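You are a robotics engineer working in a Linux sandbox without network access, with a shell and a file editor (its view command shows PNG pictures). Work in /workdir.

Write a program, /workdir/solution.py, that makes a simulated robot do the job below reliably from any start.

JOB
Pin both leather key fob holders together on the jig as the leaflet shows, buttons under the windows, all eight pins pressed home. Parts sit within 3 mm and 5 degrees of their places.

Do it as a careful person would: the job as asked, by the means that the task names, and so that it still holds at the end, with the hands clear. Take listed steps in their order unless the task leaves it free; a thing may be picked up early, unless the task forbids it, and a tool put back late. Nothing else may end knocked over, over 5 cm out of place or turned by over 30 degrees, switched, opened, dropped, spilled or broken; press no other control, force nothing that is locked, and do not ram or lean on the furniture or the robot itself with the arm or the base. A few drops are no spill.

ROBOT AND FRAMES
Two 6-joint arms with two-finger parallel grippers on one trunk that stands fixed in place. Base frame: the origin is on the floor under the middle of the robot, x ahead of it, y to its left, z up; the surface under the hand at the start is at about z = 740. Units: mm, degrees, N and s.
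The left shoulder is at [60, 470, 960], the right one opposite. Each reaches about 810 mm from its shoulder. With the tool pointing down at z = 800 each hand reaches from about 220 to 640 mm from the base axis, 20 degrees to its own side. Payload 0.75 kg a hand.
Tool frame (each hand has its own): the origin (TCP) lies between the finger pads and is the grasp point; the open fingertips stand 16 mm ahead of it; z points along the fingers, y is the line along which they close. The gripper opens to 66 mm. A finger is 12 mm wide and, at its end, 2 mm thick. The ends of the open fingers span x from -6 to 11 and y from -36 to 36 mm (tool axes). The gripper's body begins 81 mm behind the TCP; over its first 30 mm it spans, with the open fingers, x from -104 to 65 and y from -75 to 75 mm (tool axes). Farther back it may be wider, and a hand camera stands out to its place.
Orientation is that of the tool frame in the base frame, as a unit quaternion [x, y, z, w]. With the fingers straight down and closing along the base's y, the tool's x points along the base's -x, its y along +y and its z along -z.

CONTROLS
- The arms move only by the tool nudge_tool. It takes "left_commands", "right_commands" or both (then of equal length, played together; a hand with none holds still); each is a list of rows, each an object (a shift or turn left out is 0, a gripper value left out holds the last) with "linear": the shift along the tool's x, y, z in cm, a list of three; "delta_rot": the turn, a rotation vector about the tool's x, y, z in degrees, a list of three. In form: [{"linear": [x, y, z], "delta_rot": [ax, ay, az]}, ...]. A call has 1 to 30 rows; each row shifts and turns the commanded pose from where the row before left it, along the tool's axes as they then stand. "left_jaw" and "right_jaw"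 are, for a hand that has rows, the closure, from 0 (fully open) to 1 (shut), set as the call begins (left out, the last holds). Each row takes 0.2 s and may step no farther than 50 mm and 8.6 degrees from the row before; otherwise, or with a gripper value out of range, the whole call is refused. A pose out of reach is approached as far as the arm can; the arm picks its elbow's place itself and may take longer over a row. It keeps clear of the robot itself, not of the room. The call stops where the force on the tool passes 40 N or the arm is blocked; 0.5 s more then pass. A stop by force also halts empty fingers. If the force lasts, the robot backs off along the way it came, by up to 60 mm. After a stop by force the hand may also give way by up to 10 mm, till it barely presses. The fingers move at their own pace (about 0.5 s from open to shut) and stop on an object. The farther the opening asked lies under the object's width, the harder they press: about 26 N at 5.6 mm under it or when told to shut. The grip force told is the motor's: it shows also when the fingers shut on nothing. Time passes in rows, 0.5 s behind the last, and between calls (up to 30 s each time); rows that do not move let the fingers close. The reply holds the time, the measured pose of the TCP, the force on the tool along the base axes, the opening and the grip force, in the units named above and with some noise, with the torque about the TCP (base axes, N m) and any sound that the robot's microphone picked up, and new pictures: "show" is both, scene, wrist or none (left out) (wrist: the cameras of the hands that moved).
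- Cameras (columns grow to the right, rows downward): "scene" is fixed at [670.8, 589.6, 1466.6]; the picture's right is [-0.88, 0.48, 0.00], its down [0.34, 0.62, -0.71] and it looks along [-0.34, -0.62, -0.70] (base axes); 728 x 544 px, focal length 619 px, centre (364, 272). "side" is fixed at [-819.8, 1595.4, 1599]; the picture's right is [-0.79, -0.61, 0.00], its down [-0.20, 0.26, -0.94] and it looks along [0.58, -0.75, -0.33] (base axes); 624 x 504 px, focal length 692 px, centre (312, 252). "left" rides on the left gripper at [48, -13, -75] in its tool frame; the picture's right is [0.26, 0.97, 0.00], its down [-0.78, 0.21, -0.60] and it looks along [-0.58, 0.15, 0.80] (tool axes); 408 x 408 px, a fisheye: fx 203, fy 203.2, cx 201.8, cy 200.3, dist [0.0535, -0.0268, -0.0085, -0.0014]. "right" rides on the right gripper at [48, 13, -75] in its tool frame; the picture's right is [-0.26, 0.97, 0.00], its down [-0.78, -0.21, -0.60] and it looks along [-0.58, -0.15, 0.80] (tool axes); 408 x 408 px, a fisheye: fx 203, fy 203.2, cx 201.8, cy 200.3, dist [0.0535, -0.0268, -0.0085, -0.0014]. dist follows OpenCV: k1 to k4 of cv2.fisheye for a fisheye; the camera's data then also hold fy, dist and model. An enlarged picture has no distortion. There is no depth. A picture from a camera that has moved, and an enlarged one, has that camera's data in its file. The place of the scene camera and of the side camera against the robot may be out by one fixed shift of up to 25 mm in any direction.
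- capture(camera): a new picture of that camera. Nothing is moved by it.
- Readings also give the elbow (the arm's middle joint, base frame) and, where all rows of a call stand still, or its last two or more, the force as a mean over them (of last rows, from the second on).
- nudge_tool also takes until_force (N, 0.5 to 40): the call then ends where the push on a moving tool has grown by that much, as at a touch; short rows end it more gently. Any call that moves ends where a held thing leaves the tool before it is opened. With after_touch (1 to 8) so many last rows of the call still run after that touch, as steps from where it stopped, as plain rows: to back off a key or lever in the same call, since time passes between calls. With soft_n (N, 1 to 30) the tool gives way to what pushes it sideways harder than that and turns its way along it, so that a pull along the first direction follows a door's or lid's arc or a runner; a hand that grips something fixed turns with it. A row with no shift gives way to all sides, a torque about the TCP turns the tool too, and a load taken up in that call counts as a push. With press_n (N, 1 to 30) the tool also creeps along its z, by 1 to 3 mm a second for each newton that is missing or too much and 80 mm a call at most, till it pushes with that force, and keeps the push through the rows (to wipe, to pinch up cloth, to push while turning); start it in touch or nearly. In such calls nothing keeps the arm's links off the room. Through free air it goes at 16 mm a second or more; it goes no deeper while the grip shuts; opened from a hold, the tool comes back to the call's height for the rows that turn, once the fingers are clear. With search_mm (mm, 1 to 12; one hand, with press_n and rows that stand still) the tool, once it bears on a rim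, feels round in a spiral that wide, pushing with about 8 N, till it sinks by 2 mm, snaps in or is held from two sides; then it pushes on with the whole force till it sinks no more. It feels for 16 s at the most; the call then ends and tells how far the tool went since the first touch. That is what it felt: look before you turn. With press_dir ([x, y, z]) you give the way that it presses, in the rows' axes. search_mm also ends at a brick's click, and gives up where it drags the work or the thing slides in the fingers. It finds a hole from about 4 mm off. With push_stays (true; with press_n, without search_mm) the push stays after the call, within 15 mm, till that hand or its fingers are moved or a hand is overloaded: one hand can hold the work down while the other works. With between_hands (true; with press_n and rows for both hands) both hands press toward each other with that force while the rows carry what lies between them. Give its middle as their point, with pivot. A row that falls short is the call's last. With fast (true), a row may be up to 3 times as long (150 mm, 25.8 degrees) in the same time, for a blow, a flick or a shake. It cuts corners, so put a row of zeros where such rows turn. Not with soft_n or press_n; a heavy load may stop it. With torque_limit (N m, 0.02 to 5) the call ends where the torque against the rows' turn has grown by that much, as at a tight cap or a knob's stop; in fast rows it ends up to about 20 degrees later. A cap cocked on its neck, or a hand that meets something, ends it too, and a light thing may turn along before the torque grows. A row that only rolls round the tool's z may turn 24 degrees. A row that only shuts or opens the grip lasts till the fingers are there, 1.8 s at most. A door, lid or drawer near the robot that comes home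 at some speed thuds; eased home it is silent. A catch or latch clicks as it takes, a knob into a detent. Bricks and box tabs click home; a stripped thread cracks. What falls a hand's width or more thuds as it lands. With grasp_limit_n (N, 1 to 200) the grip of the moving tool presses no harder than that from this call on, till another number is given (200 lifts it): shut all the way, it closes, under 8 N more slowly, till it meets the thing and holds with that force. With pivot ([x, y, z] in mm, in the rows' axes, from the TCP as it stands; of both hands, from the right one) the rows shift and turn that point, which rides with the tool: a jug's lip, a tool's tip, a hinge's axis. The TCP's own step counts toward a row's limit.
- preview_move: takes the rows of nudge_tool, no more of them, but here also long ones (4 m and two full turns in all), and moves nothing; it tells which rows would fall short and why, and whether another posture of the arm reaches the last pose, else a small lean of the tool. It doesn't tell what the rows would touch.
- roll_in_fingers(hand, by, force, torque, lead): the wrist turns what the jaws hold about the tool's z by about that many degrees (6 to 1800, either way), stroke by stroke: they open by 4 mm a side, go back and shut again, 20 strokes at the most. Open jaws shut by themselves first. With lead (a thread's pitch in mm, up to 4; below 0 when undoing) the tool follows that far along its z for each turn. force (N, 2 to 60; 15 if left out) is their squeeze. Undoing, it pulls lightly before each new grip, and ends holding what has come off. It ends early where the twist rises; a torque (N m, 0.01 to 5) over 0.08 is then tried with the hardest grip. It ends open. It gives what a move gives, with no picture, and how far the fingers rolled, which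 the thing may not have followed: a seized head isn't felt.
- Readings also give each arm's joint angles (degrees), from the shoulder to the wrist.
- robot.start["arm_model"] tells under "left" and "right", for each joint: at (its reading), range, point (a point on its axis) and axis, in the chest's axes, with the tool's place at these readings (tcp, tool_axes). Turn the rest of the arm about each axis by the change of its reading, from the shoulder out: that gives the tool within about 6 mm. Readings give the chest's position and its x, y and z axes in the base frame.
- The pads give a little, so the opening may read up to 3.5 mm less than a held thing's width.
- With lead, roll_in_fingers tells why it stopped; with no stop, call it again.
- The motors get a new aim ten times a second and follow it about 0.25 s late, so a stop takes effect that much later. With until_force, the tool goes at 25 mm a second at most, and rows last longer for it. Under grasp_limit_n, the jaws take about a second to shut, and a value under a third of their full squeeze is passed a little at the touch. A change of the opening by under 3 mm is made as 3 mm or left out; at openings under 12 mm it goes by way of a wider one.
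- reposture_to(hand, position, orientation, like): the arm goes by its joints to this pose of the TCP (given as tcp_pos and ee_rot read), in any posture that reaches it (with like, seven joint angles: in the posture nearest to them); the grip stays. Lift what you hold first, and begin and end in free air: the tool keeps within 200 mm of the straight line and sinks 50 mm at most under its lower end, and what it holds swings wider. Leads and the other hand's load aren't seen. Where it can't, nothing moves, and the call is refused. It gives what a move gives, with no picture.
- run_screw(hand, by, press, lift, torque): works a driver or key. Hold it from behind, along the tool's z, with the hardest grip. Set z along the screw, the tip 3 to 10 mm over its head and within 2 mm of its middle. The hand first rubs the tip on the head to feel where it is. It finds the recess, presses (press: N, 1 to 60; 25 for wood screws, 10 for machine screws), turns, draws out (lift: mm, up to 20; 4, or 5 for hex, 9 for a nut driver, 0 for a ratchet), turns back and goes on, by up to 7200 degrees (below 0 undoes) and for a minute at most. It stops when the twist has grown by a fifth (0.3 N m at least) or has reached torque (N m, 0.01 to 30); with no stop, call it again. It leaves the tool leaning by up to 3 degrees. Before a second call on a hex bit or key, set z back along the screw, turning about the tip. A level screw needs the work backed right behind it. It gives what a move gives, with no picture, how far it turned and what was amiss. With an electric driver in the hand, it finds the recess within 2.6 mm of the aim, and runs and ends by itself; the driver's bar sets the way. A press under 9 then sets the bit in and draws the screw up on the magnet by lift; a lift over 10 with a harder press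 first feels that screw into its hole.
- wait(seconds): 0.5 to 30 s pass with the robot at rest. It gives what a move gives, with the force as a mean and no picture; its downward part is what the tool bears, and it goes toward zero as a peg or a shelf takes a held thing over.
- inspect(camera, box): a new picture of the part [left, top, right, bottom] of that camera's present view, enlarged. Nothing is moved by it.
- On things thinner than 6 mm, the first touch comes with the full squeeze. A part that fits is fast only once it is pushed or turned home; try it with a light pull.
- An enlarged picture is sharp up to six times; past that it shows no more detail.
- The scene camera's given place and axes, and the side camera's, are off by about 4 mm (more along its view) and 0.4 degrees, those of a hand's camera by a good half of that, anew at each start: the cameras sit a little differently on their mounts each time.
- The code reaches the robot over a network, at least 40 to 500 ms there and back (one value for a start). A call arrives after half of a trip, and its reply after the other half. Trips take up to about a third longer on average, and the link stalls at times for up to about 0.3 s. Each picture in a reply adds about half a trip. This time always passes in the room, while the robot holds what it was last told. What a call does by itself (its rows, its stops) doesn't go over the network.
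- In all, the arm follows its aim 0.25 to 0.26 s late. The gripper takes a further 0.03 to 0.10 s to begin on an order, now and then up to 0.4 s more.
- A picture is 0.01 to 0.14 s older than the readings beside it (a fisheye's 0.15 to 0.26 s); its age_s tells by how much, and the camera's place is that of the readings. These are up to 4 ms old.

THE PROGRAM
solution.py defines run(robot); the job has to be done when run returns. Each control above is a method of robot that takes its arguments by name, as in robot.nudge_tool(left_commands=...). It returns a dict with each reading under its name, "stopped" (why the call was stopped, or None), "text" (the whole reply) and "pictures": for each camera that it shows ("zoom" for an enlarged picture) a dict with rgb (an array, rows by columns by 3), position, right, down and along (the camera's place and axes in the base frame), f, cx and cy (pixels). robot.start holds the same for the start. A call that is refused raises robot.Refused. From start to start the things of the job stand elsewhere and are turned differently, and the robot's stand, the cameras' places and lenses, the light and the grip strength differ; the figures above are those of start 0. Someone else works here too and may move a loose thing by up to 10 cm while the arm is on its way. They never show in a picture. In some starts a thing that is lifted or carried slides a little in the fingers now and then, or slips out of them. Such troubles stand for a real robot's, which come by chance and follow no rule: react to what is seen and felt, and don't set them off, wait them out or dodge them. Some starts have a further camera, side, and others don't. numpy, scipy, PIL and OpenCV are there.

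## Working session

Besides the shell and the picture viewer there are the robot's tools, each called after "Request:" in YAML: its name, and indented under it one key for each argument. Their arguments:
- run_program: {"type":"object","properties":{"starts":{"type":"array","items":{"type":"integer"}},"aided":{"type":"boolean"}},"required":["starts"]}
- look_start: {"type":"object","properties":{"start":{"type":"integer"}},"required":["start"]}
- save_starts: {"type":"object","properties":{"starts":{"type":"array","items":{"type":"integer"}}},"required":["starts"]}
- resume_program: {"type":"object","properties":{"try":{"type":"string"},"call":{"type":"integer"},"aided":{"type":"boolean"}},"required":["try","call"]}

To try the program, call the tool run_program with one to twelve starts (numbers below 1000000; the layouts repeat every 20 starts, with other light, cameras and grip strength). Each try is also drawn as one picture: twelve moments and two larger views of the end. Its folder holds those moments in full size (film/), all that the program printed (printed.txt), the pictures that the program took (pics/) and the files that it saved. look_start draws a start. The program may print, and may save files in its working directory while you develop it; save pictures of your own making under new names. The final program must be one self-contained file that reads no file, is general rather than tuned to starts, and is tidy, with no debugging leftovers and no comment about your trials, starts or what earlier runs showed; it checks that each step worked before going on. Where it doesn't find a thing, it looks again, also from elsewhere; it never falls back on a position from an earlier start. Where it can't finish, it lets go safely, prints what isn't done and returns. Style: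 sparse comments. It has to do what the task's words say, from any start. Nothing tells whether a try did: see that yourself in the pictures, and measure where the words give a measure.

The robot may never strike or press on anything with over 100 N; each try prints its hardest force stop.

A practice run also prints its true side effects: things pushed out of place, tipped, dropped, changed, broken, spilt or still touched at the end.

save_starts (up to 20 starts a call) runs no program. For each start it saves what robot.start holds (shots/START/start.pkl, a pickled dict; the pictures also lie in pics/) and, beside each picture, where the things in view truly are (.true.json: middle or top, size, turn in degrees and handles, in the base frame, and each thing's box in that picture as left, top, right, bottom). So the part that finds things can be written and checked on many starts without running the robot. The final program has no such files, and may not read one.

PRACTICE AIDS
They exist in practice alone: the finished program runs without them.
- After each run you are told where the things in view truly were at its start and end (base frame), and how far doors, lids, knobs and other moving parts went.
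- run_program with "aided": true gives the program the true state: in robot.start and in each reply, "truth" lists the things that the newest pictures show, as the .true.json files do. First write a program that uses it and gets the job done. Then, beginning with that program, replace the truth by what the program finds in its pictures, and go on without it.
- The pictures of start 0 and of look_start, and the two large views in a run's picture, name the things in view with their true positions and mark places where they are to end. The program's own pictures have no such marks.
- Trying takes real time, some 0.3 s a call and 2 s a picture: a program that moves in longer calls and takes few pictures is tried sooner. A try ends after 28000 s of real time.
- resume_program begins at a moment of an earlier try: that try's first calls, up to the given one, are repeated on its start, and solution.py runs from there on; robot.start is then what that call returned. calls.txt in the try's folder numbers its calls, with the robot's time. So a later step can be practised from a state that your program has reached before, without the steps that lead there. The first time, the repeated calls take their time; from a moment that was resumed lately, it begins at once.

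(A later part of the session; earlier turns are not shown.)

View /tmp/m0.png

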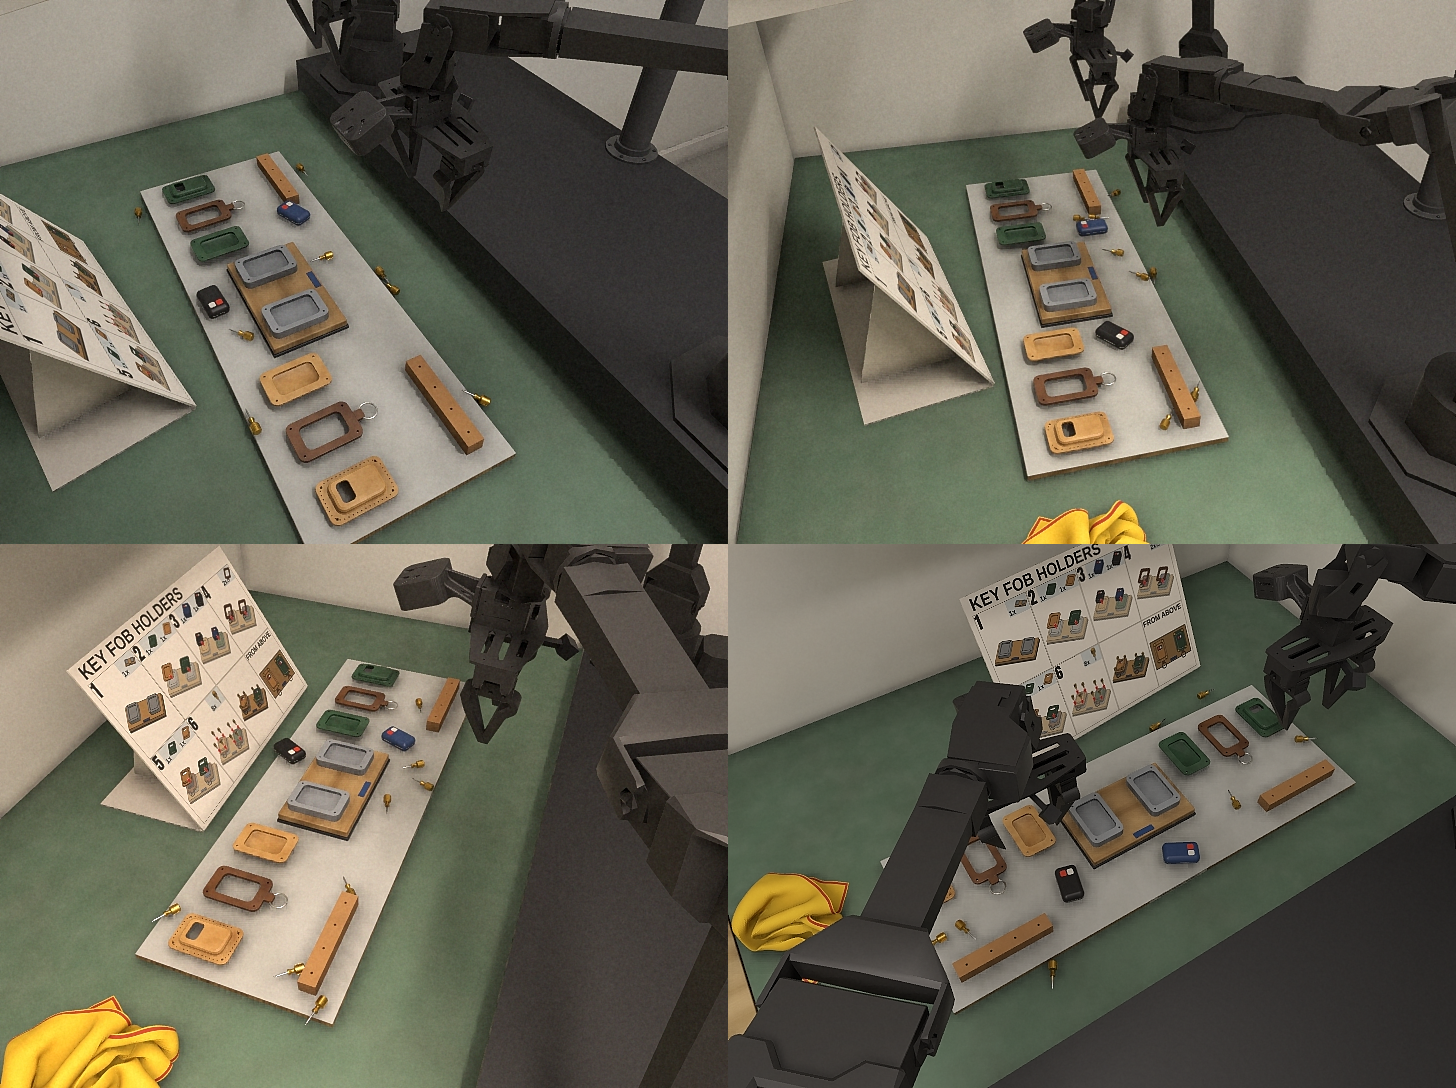

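View /tmp/m4.png

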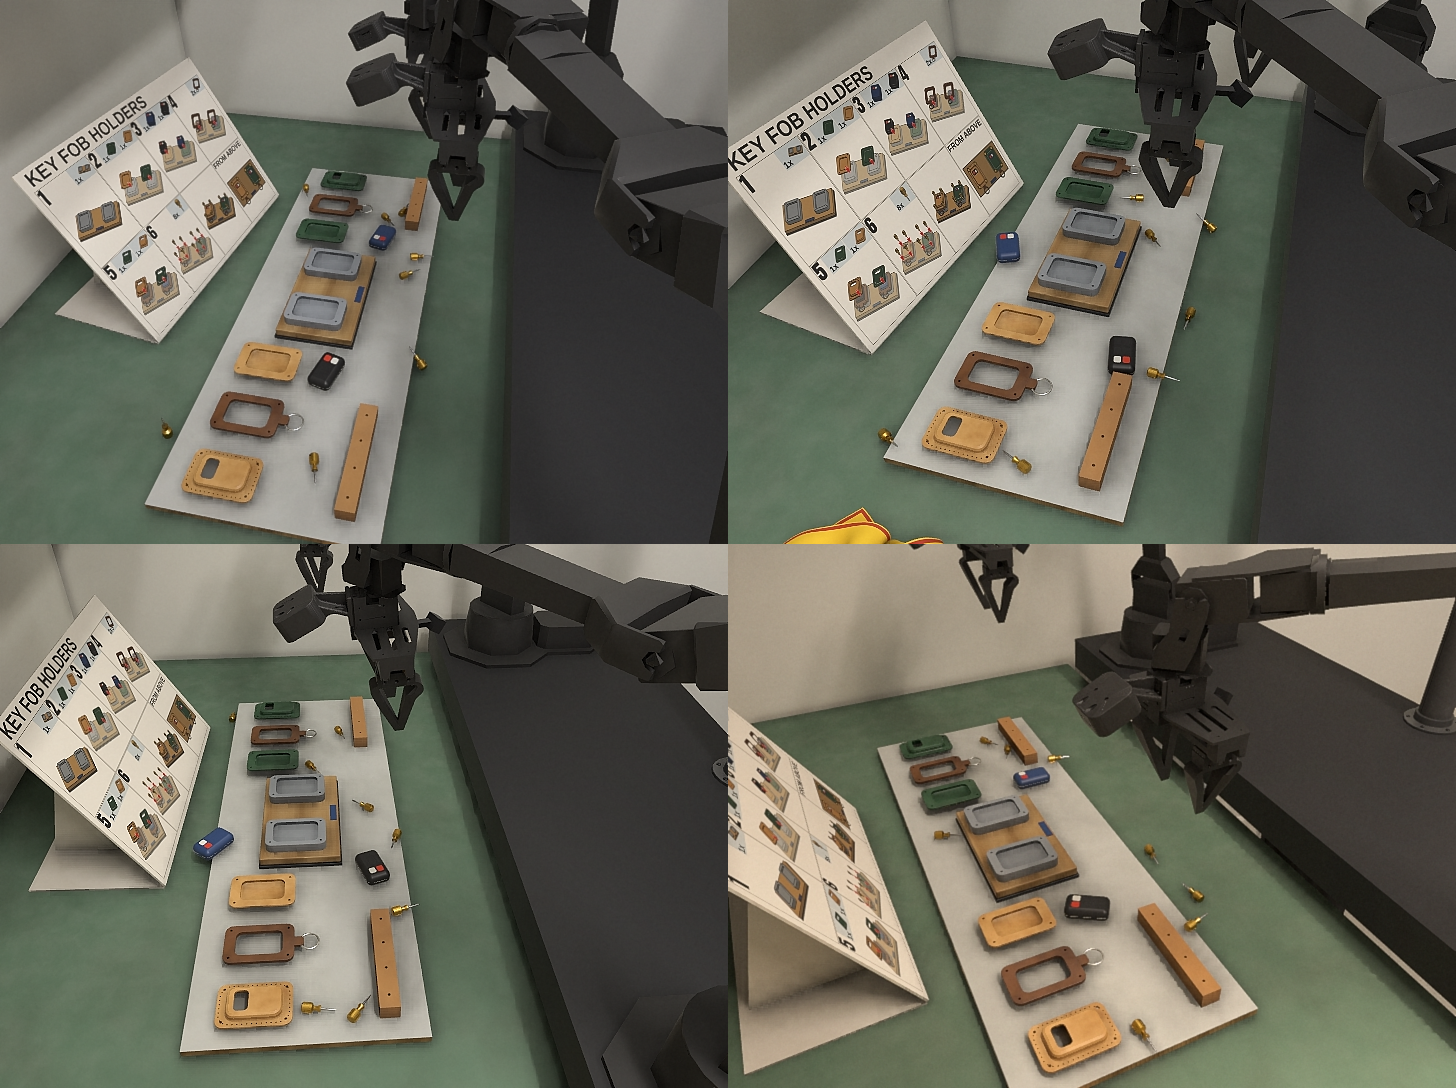

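View /tmp/m12.png

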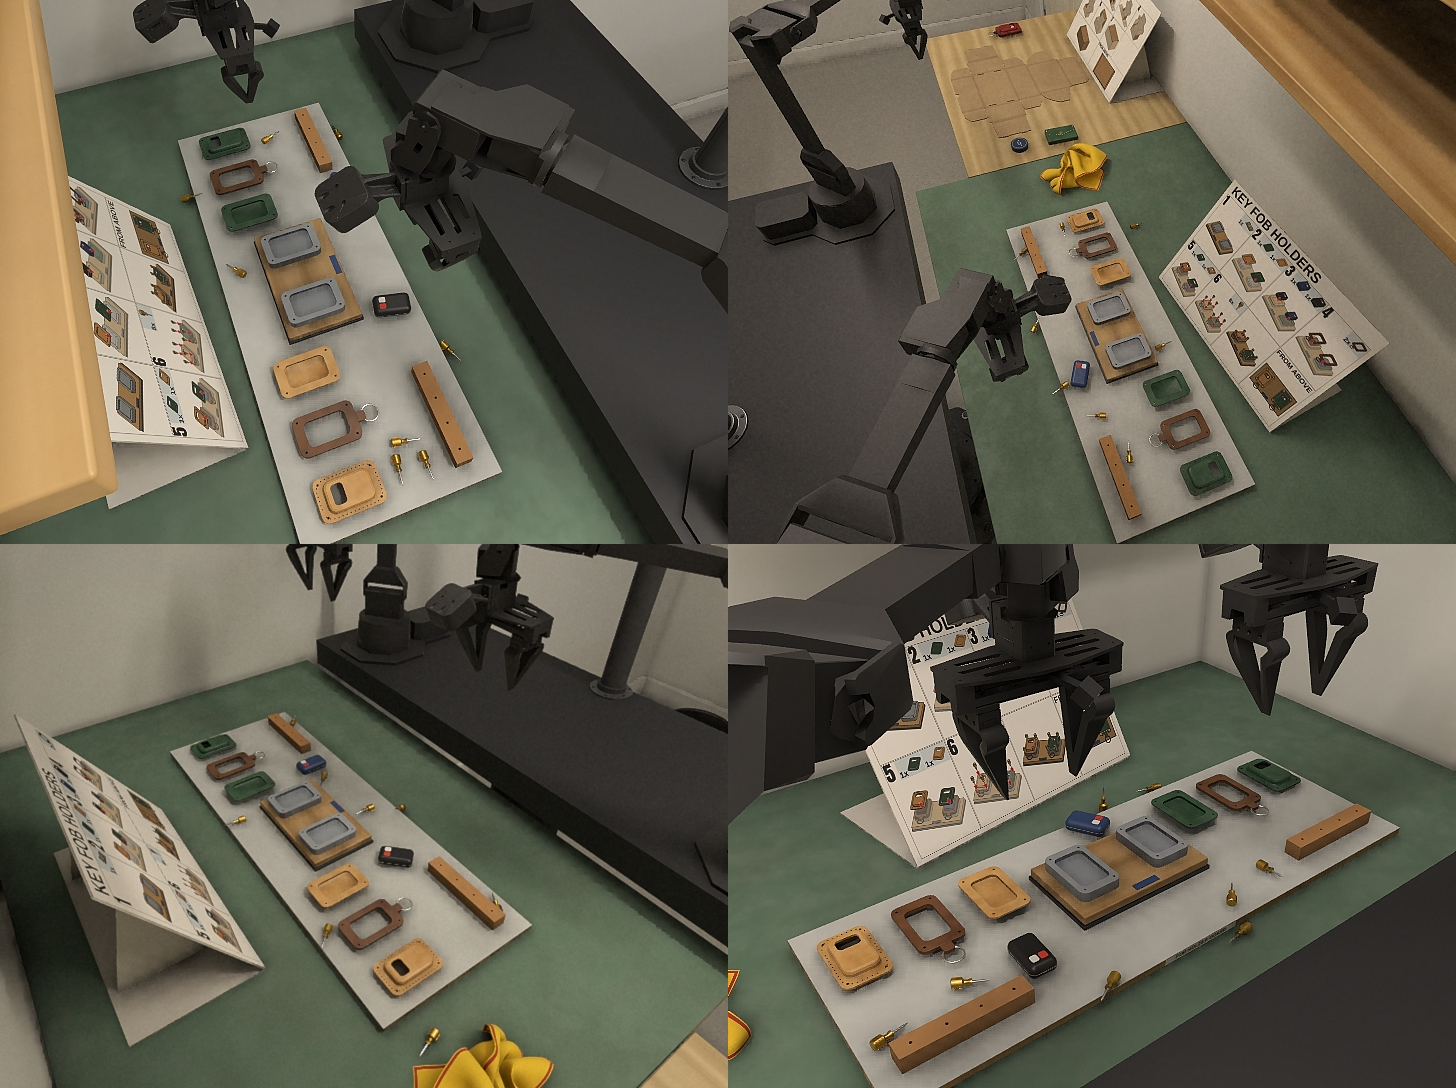

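```bash
cd /workdir; cat > solution.py <<'EOF'
import numpy as np
from PIL import Image
def run(robot):
    boxes={'l1':[20,130,140,250],'l2':[90,70,210,210],'l3':[150,30,290,170],'l4':[80,220,200,340],'l5':[150,160,250,280],'l6':[200,110,300,230],
     'jig':[290,195,420,320],'sh':[210,290,330,410],'win':[180,390,320,490],'rem':[370,320,470,400], 'rack':[330,370,430,500]}
    for k,b in boxes.items():
        r=robot.inspect(camera='scene',box=b)
        p=r['pictures']['zoom']
        print(k,p['rgb'].shape,{a:b for a,b in p.items() if a!='rgb'}, r['t'] if 't' in r else None)
        Image.fromarray(p['rgb']).save(f'z_{k}.png')
    print(r['text'])
EOF
```

```text
(no output)
```

Request:
run_program:
  starts: [5]
  aided: true

```text
start 5: the program ran to its end; ended at 3 s after 11 calls; force stops 0; side effects: none; picture: runs/002_start5/film.png
truly, at the start (base frame, mm): plain shell middle [505.0, 120.0, 763.0], turned 0.0 degrees; car remote middle [360.0, 133.0, 761.0], turned 102.0 degrees; ring welt middle [489.0, 208.0, 761.0], turned 0.0 degrees; window shell middle [505.0, 296.0, 765.0], turned 0.0 degrees; plain shell middle [505.0, -190.0, 763.0], turned 0.0 degrees; car remote middle [577.0, -25.0, 761.0], turned -66.0 degrees; ring welt middle [489.0, -278.0, 761.0], turned 0.0 degrees; window shell middle [505.0, -366.0, 765.0], turned 0.0 degrees; stitching pin middle [439.0, 310.0, 758.0], turned 68.0 degrees; stitching pin middle [303.0, 148.0, 758.0], turned 85.0 degrees; stitching pin middle [588.0, 322.0, 752.0], turned -6.0 degrees; stitching pin middle [291.0, 33.0, 746.0], turned 84.0 degrees; stitching pin middle [370.0, -109.0, 758.0], turned 42.0 degrees; stitching pin middle [429.0, -203.0, 758.0], turned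 -76.0 degrees; stitching pin middle [392.0, -331.0, 758.0], turned 20.0 degrees; stitching pin middle [302.0, -180.0, 752.0], turned -167.0 degrees
truly, at the end (base frame, mm): plain shell middle [505.0, 120.0, 763.0], turned 0.0 degrees; car remote middle [360.0, 133.0, 761.0], turned 102.0 degrees; ring welt middle [489.0, 208.0, 761.0], turned 0.0 degrees; window shell middle [505.0, 296.0, 765.0], turned 0.0 degrees; plain shell middle [505.0, -190.0, 763.0], turned 0.0 degrees; car remote middle [577.0, -25.0, 761.0], turned -66.0 degrees; ring welt middle [489.0, -278.0, 761.0], turned 0.0 degrees; window shell middle [505.0, -366.0, 765.0], turned 0.0 degrees; stitching pin middle [439.0, 310.0, 758.0], turned 68.0 degrees; stitching pin middle [303.0, 148.0, 758.0], turned 85.0 degrees; stitching pin middle [588.0, 322.0, 752.0], turned -6.0 degrees; stitching pin middle [291.0, 33.0, 746.0], turned 84.0 degrees; stitching pin middle [370.0, -109.0, 758.0], turned 42.0 degrees; stitching pin middle [429.0, -203.0, 758.0], turned -76.0 degrees; stitching pin middle [392.0, -331.0, 758.0], turned 20.0 degrees; stitching pin middle [302.0, -180.0, 752.0], turned -167.0 degrees
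1854,  0.6483, -0.7384]), 'along': array([ 0.203 , -0.71  , -0.6743]), 'f': 2621.2, 'cx': 1195.5, 'cy': 784.9, 'age_s': 0.104} None
l3 (544, 728, 3) {'position': array([ 258. ,  671.4, 1440.8]), 'right': array([-0.9615, -0.275 ,  0.    ]), 'down': array([-0.1854,  0.6483, -0.7384]), 'along': array([ 0.203 , -0.71  , -0.6743]), 'f': 2621.2, 'cx': 923.5, 'cy': 940.3, 'age_s': 0.107} None
l4 (544, 728, 3) {'position': array([ 258. ,  671.4, 1440.8]), 'right': array([-0.9615, -0.275 ,  0.    ]), 'down': array([-0.1854,  0.6483, -0.7384]), 'along': array([ 0.203 , -0.71  , -0.6743]), 'f': 3058.1, 'cx': 1379.5, 'cy': 235.7, 'age_s': 0.119} None
l5 (544, 728, 3) {'position': array([ 258. ,  671.4, 1440.8]), 'right': array([-0.9615, -0.275 ,  0.    ]), 'down': array([-0.1854,  0.6483, -0.7384]), 'along': array([ 0.203 , -0.71  , -0.6743]), 'f': 3058.1, 'cx': 1107.5, 'cy': 507.7, 'age_s': 0.108} None
l6 (544, 728, 3) {'position': array([ 258. ,  671.4, 1440.8]), 'right': array([-0.9615, -0.275 ,  0.    ]), 'down': array([-0.1854,  0.6483, -0.7384]), 'along': array([ 0.203 , -0.71  , -0.6743]), 'f': 3058.1, 'cx': 880.8, 'cy': 734.4, 'age_s': 0.11} None
jig (544, 728, 3) {'position': array([ 258. ,  671.4, 1440.8]), 'right': array([-0.9615, -0.275 ,  0.    ]), 'down': array([-0.1854,  0.6483, -0.7384]), 'along': array([ 0.203 , -0.71  , -0.6743]), 'f': 2935.8, 'cx': 403.2, 'cy': 335.1, 'age_s': 0.112} None
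sh (544, 728, 3) {'position': array([ 258. ,  671.4, 1440.8]), 'right': array([-0.9615, -0.275 ,  0.    ]), 'down': array([-0.1854,  0.6483, -0.7384]), 'along': array([ 0.203 , -0.71  , -0.6743]), 'f': 3058.1, 'cx': 790.1, 'cy': -81.6, 'age_s': 0.121} None
win (544, 728, 3) {'position': array([ 258. ,  671.4, 1440.8]), 'right': array([-0.9615, -0.275 ,  0.    ]), 'down': array([-0.1854,  0.6483, -0.7384]), 'along': array([ 0.203 , -0.71  , -0.6743]), 'f': 3507.8, 'cx': 956.8, 'cy': -601.6, 'age_s': 0.119} None
rem (544, 728, 3) {'position': array([ 258. ,  671.4, 1440.8]), 'right': array([-0.9615, -0.275 ,  0.    ]), 'down': array([-0.1854,  0.6483, -0.7384]), 'along': array([ 0.203 , -0.71  , -0.6743]), 'f': 4587.2, 'cx': -16.8, 'cy': -326.4, 'age_s': 0.128} None
rack (544, 728, 3) {'position': array([ 258. ,  671.4, 1440.8]), 'right': array([-0.9615, -0.275 ,  0.    ]), 'down': array([-0.1854,  0.6483, -0.7384]), 'along': array([ 0.203 , -0.71  , -0.6743]), 'f': 2822.9, 'cx': 297.0, 'cy': -410.1, 'age_s': 0.113} None
4.18 times; it has an f, cx and cy of its own
```

```bash
cd /workdir; ls -R runs | head -60; cat runs/002_start5/calls.txt; python3 -c "
from PIL import Image
import glob
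d='runs/002_start5/'
def m(names,out):
    im=Image.new('RGB',(728*2,544*((len(names)+1)//2)))
    for j,n in enumerate(names):
        im.paste(Image.open(glob.glob(d+f'**/z_{n}.png',recursive=True)[0]),((j%2)*728,(j//2)*544))
    im.save(out)
m(['l1','l2','l3','l4'],'/tmp/a.png'); m(['l5','l6','jig','sh'],'/tmp/b.png'); m(['win','rem','rack'],'/tmp/c.png')
"
```

```text
runs:
002_start5

runs/002_start5:
calls.txt
film
film.png
pics
printed.txt
solution.py
z_jig.png
z_l1.png
z_l2.png
z_l3.png
z_l4.png
z_l5.png
z_l6.png
z_rack.png
z_rem.png
z_sh.png
z_win.png

runs/002_start5/film:
00_0s.png
01_0s.png
02_0s.png
03_0s.png
04_0s.png
05_0s.png
06_3s.png
07_3s.png
08_3s.png
09_3s.png
10_3s.png
11_3s.png

runs/002_start5/pics:
000_left.json
000_left.png
000_right.json
000_right.png
000_scene.json
000_scene.png
000_side.json
000_side.png
001_zoom.json
001_zoom.png
002_zoom.json
002_zoom.png
003_zoom.json
003_zoom.png
004_zoom.json
004_zoom.png
005_zoom.json
005_zoom.png
006_zoom.json
006_zoom.png
007_zoom.json
007_zoom.png
008_zoom.json
1 0.1 s inspect
2 0.3 s inspect
3 0.6 s inspect
4 0.9 s inspect
5 1.2 s inspect
6 1.4 s inspect
7 1.7 s inspect
8 2.0 s inspect
9 2.3 s inspect
10 2.6 s inspect
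11 3.0 s inspect
```

View /tmp/a.png

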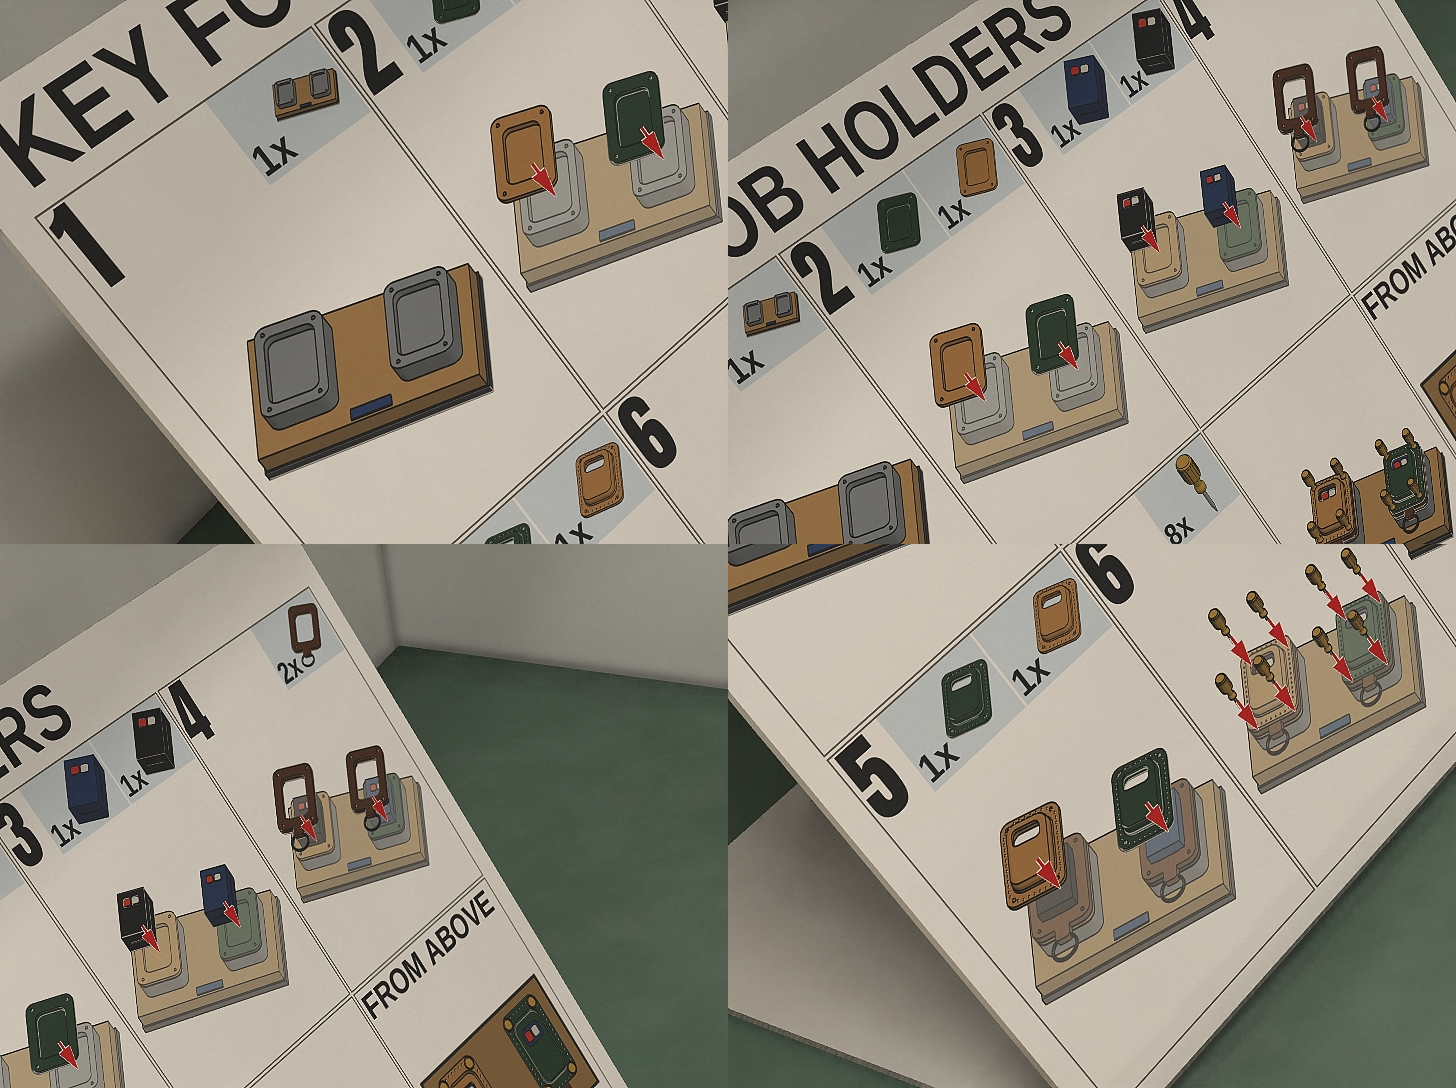

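View /tmp/b.png

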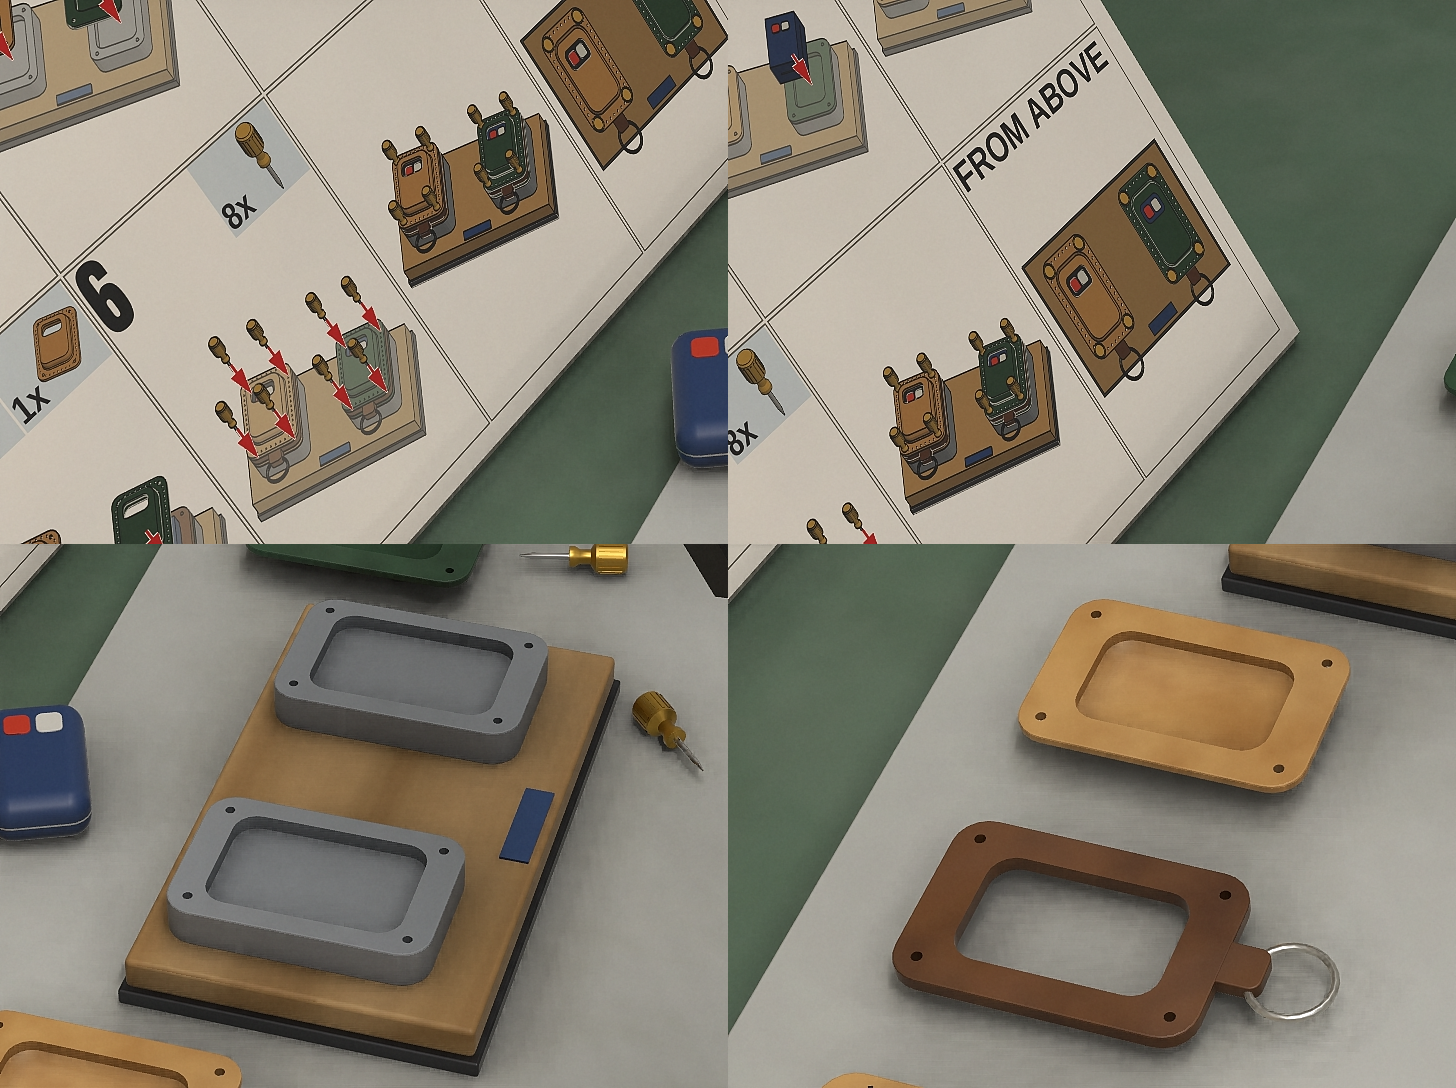

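View /tmp/c.png

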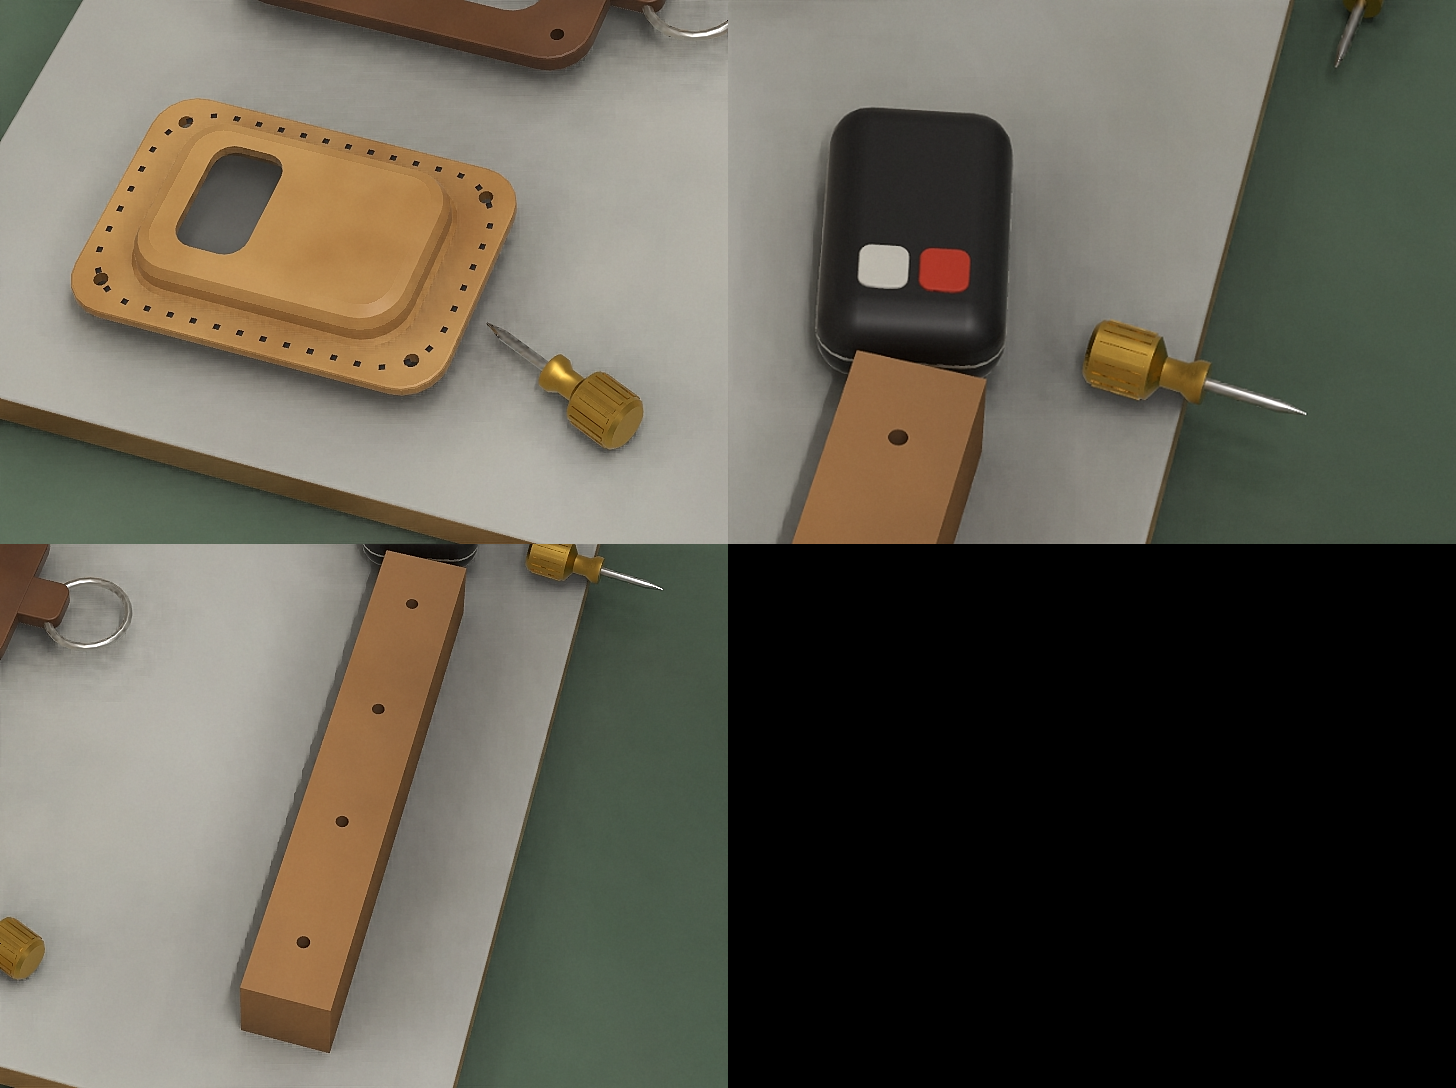

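```bash
cd /workdir; python3 -c "
import pickle, json, numpy as np
np.set_printoptions(precision=1,suppress=True,linewidth=200)
for i in range(20):
    s=pickle.load(open(f'shots/{i}/start.pkl','rb'))
    m=s['arm_model']
    t=json.load(open(f'shots/{i}/pics/000_scene.true.json'))['things'][0]['centre']
    print(i,t,s['chest position'],m['left']['point'][1],m['right']['point'][1],s['left_tcp_pos'],s['right_tcp_pos'],list(s['pictures']),s['pictures']['scene']['position'],s['pictures']['scene']['f'],s['pictures']['left']['f'],s['pictures']['left']['rgb'].shape)
"; python3 -c "
from PIL import Image
for k in (8,16):
    pass
"
```

```text
0 [505.0, 120.0, 763.0] [-0.1, 0.0, 959.9] [60.0, 470.0, 0.0] [60.0, -470.0, 0.0] [327.8, 130.4, 1026.3] [313.0, -164.2, 1071.8] ['scene', 'right', 'left', 'side'] [ 670.8  589.6 1466.6] 619.3 203.0 (408, 408, 3)
1 [505.0, 120.0, 763.0] [-0.1, -0.1, 960.1] [60.0, 470.0, 0.0] [60.0, -470.0, 0.0] [343.2, 78.8, 967.8] [371.2, -189.9, 1018.9] ['scene', 'right', 'left', 'side'] [ 650.6  954.  1568.2] 747.3 203.0 (408, 408, 3)
2 [555.0, 120.0, 763.0] [-0.0, -0.0, 960.2] [60.0, 470.0, 0.0] [60.0, -470.0, 0.0] [260.4, 126.0, 1077.3] [261.0, -123.8, 1073.6] ['scene', 'right', 'left', 'side'] [ 198.5  648.8 1479.2] 630.3 203.0 (408, 408, 3)
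3 [505.0, 120.0, 763.0] [0.2, -0.2, 960.0] [60.0, 470.0, 0.0] [60.0, -470.0, 0.0] [376.3, 179.4, 996.1] [307.2, -174.3, 1065.9] ['scene', 'right', 'left', 'side'] [  -6.6  310.5 1608.4] 612.0 203.0 (408, 408, 3)
4 [505.0, 120.0, 763.0] [-0.1, 0.1, 960.0] [60.0, 470.0, 0.0] [60.0, -470.0, 0.0] [276.4, 84.3, 1060.1] [321.8, -145.3, 1024.8] ['scene', 'right', 'left', 'side'] [ 271.2  637.  1427.4] 592.9 203.0 (408, 408, 3)
5 [505.0, 120.0, 763.0] [-0.0, -0.1, 960.2] [60.0, 470.0, 0.0] [60.0, -470.0, 0.0] [321.8, 146.2, 1052.9] [267.3, -107.2, 1065.8] ['scene', 'right', 'left', 'side'] [ 258.   671.4 1440.8] 674.6 203.0 (408, 408, 3)
6 [505.0, 120.0, 763.0] [-0.0, 0.1, 960.0] [60.0, 470.0, 0.0] [60.0, -470.0, 0.0] [339.0, 96.4, 1034.4] [415.8, -271.9, 1044.6] ['scene', 'right', 'left', 'side'] [ 401.6  718.6 1414. ] 639.8 203.0 (408, 408, 3)
7 [555.0, 70.0, 763.0] [-0.1, 0.1, 959.9] [60.0, 470.0, 0.0] [60.0, -470.0, 0.0] [388.3, 150.5, 968.3] [437.0, -320.1, 1026.5] ['scene', 'right', 'left', 'side'] [ 705.4  627.2 1350.3] 633.3 203.0 (408, 408, 3)
8 [505.0, 120.0, 763.0] [-0.0, 0.2, 959.9] [60.0, 470.0, 0.0] [60.0, -470.0, 0.0] [312.8, 165.1, 1063.2] [339.9, -90.9, 968.3] ['scene', 'right', 'left', 'side'] [ 300.8  990.4 1625.2] 747.3 203.0 (408, 408, 3)
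9 [505.0, 70.0, 763.0] [-0.0, 0.2, 960.1] [60.0, 470.0, 0.0] [60.0, -470.0, 0.0] [335.4, 108.1, 998.1] [313.7, -162.5, 1051.9] ['scene', 'right', 'left', 'side'] [ 421.4 1106.4 2118.1] 747.3 203.0 (408, 408, 3)
10 [505.0, 120.0, 763.0] [-0.0, -0.1, 959.9] [60.0, 470.0, 0.0] [60.0, -470.0, 0.0] [318.6, 153.2, 1042.7] [315.5, -158.8, 1093.1] ['scene', 'right', 'left', 'side'] [ 409.7  625.7 1486.9] 572.2 203.0 (408, 408, 3)
11 [505.0, 120.0, 763.0] [0.0, -0.0, 960.0] [60.0, 470.0, 0.0] [60.0, -470.0, 0.0] [316.1, 158.4, 1044.1] [315.4, -158.5, 1049.7] ['scene', 'right', 'left', 'side'] [ 445.7 1008.7 1577.1] 747.3 203.0 (408, 408, 3)
12 [505.0, 70.0, 763.0] [0.1, 0.0, 960.0] [60.0, 470.0, 0.0] [60.0, -470.0, 0.0] [344.4, 76.7, 1022.6] [464.2, -296.5, 992.3] ['scene', 'right', 'left', 'side'] [ 541.4  422.6 1589.4] 597.4 203.0 (408, 408, 3)
13 [605.0, 120.0, 763.0] [0.0, -0.1, 959.9] [60.0, 470.0, 0.0] [60.0, -470.0, 0.0] [330.0, 712.9, 1061.4] [323.6, -140.9, 1031.0] ['scene', 'right', 'left', 'side'] [ 333.  -468.1 1743.3] 490.3 203.0 (408, 408, 3)
14 [555.0, 70.0, 763.0] [-0.0, 0.1, 959.8] [60.0, 470.0, 0.0] [60.0, -470.0, 0.0] [280.0, 70.7, 1049.4] [341.2, -292.2, 1083.3] ['scene', 'right', 'left', 'side'] [ 858.1  549.6 1423.5] 535.2 203.0 (408, 408, 3)
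15 [505.0, 70.0, 763.0] [0.1, 0.1, 960.3] [60.0, 470.0, 0.0] [60.0, -470.0, 0.0] [335.0, 111.4, 1029.2] [264.1, -116.0, 1069.6] ['scene', 'right', 'left', 'side'] [-141.4  398.6 1349.4] 747.3 203.0 (408, 408, 3)
16 [555.0, 120.0, 763.0] [-0.1, -0.1, 960.1] [60.0, 470.0, 0.0] [60.0, -470.0, 0.0] [344.9, 70.6, 967.1] [317.6, -153.9, 1022.0] ['scene', 'right', 'left', 'side'] [ 292.2  496.3 1540.7] 573.7 203.0 (408, 408, 3)
17 [555.0, 120.0, 763.0] [0.0, -0.0, 960.0] [60.0, 470.0, 0.0] [60.0, -470.0, 0.0] [330.6, 124.2, 1012.7] [327.2, -132.0, 1013.0] ['scene', 'right', 'left', 'side'] [ 293.2  755.8 1360.3] 639.1 203.0 (408, 408, 3)
18 [505.0, 120.0, 763.0] [-0.1, -0.0, 960.0] [60.0, 470.0, 0.0] [60.0, -470.0, 0.0] [341.7, 87.8, 1026.4] [304.1, -180.6, 1098.3] ['scene', 'right', 'left', 'side'] [ 705.   631.2 1396.2] 598.2 203.0 (408, 408, 3)
19 [505.0, 120.0, 763.0] [0.0, -0.0, 960.2] [60.0, 470.0, 0.0] [60.0, -470.0, 0.0] [275.5, 85.5, 1059.2] [266.7, -111.3, 1070.3] ['scene', 'right', 'left', 'side'] [ 169.2  797.3 1380.6] 618.9 203.0 (408, 408, 3)
```

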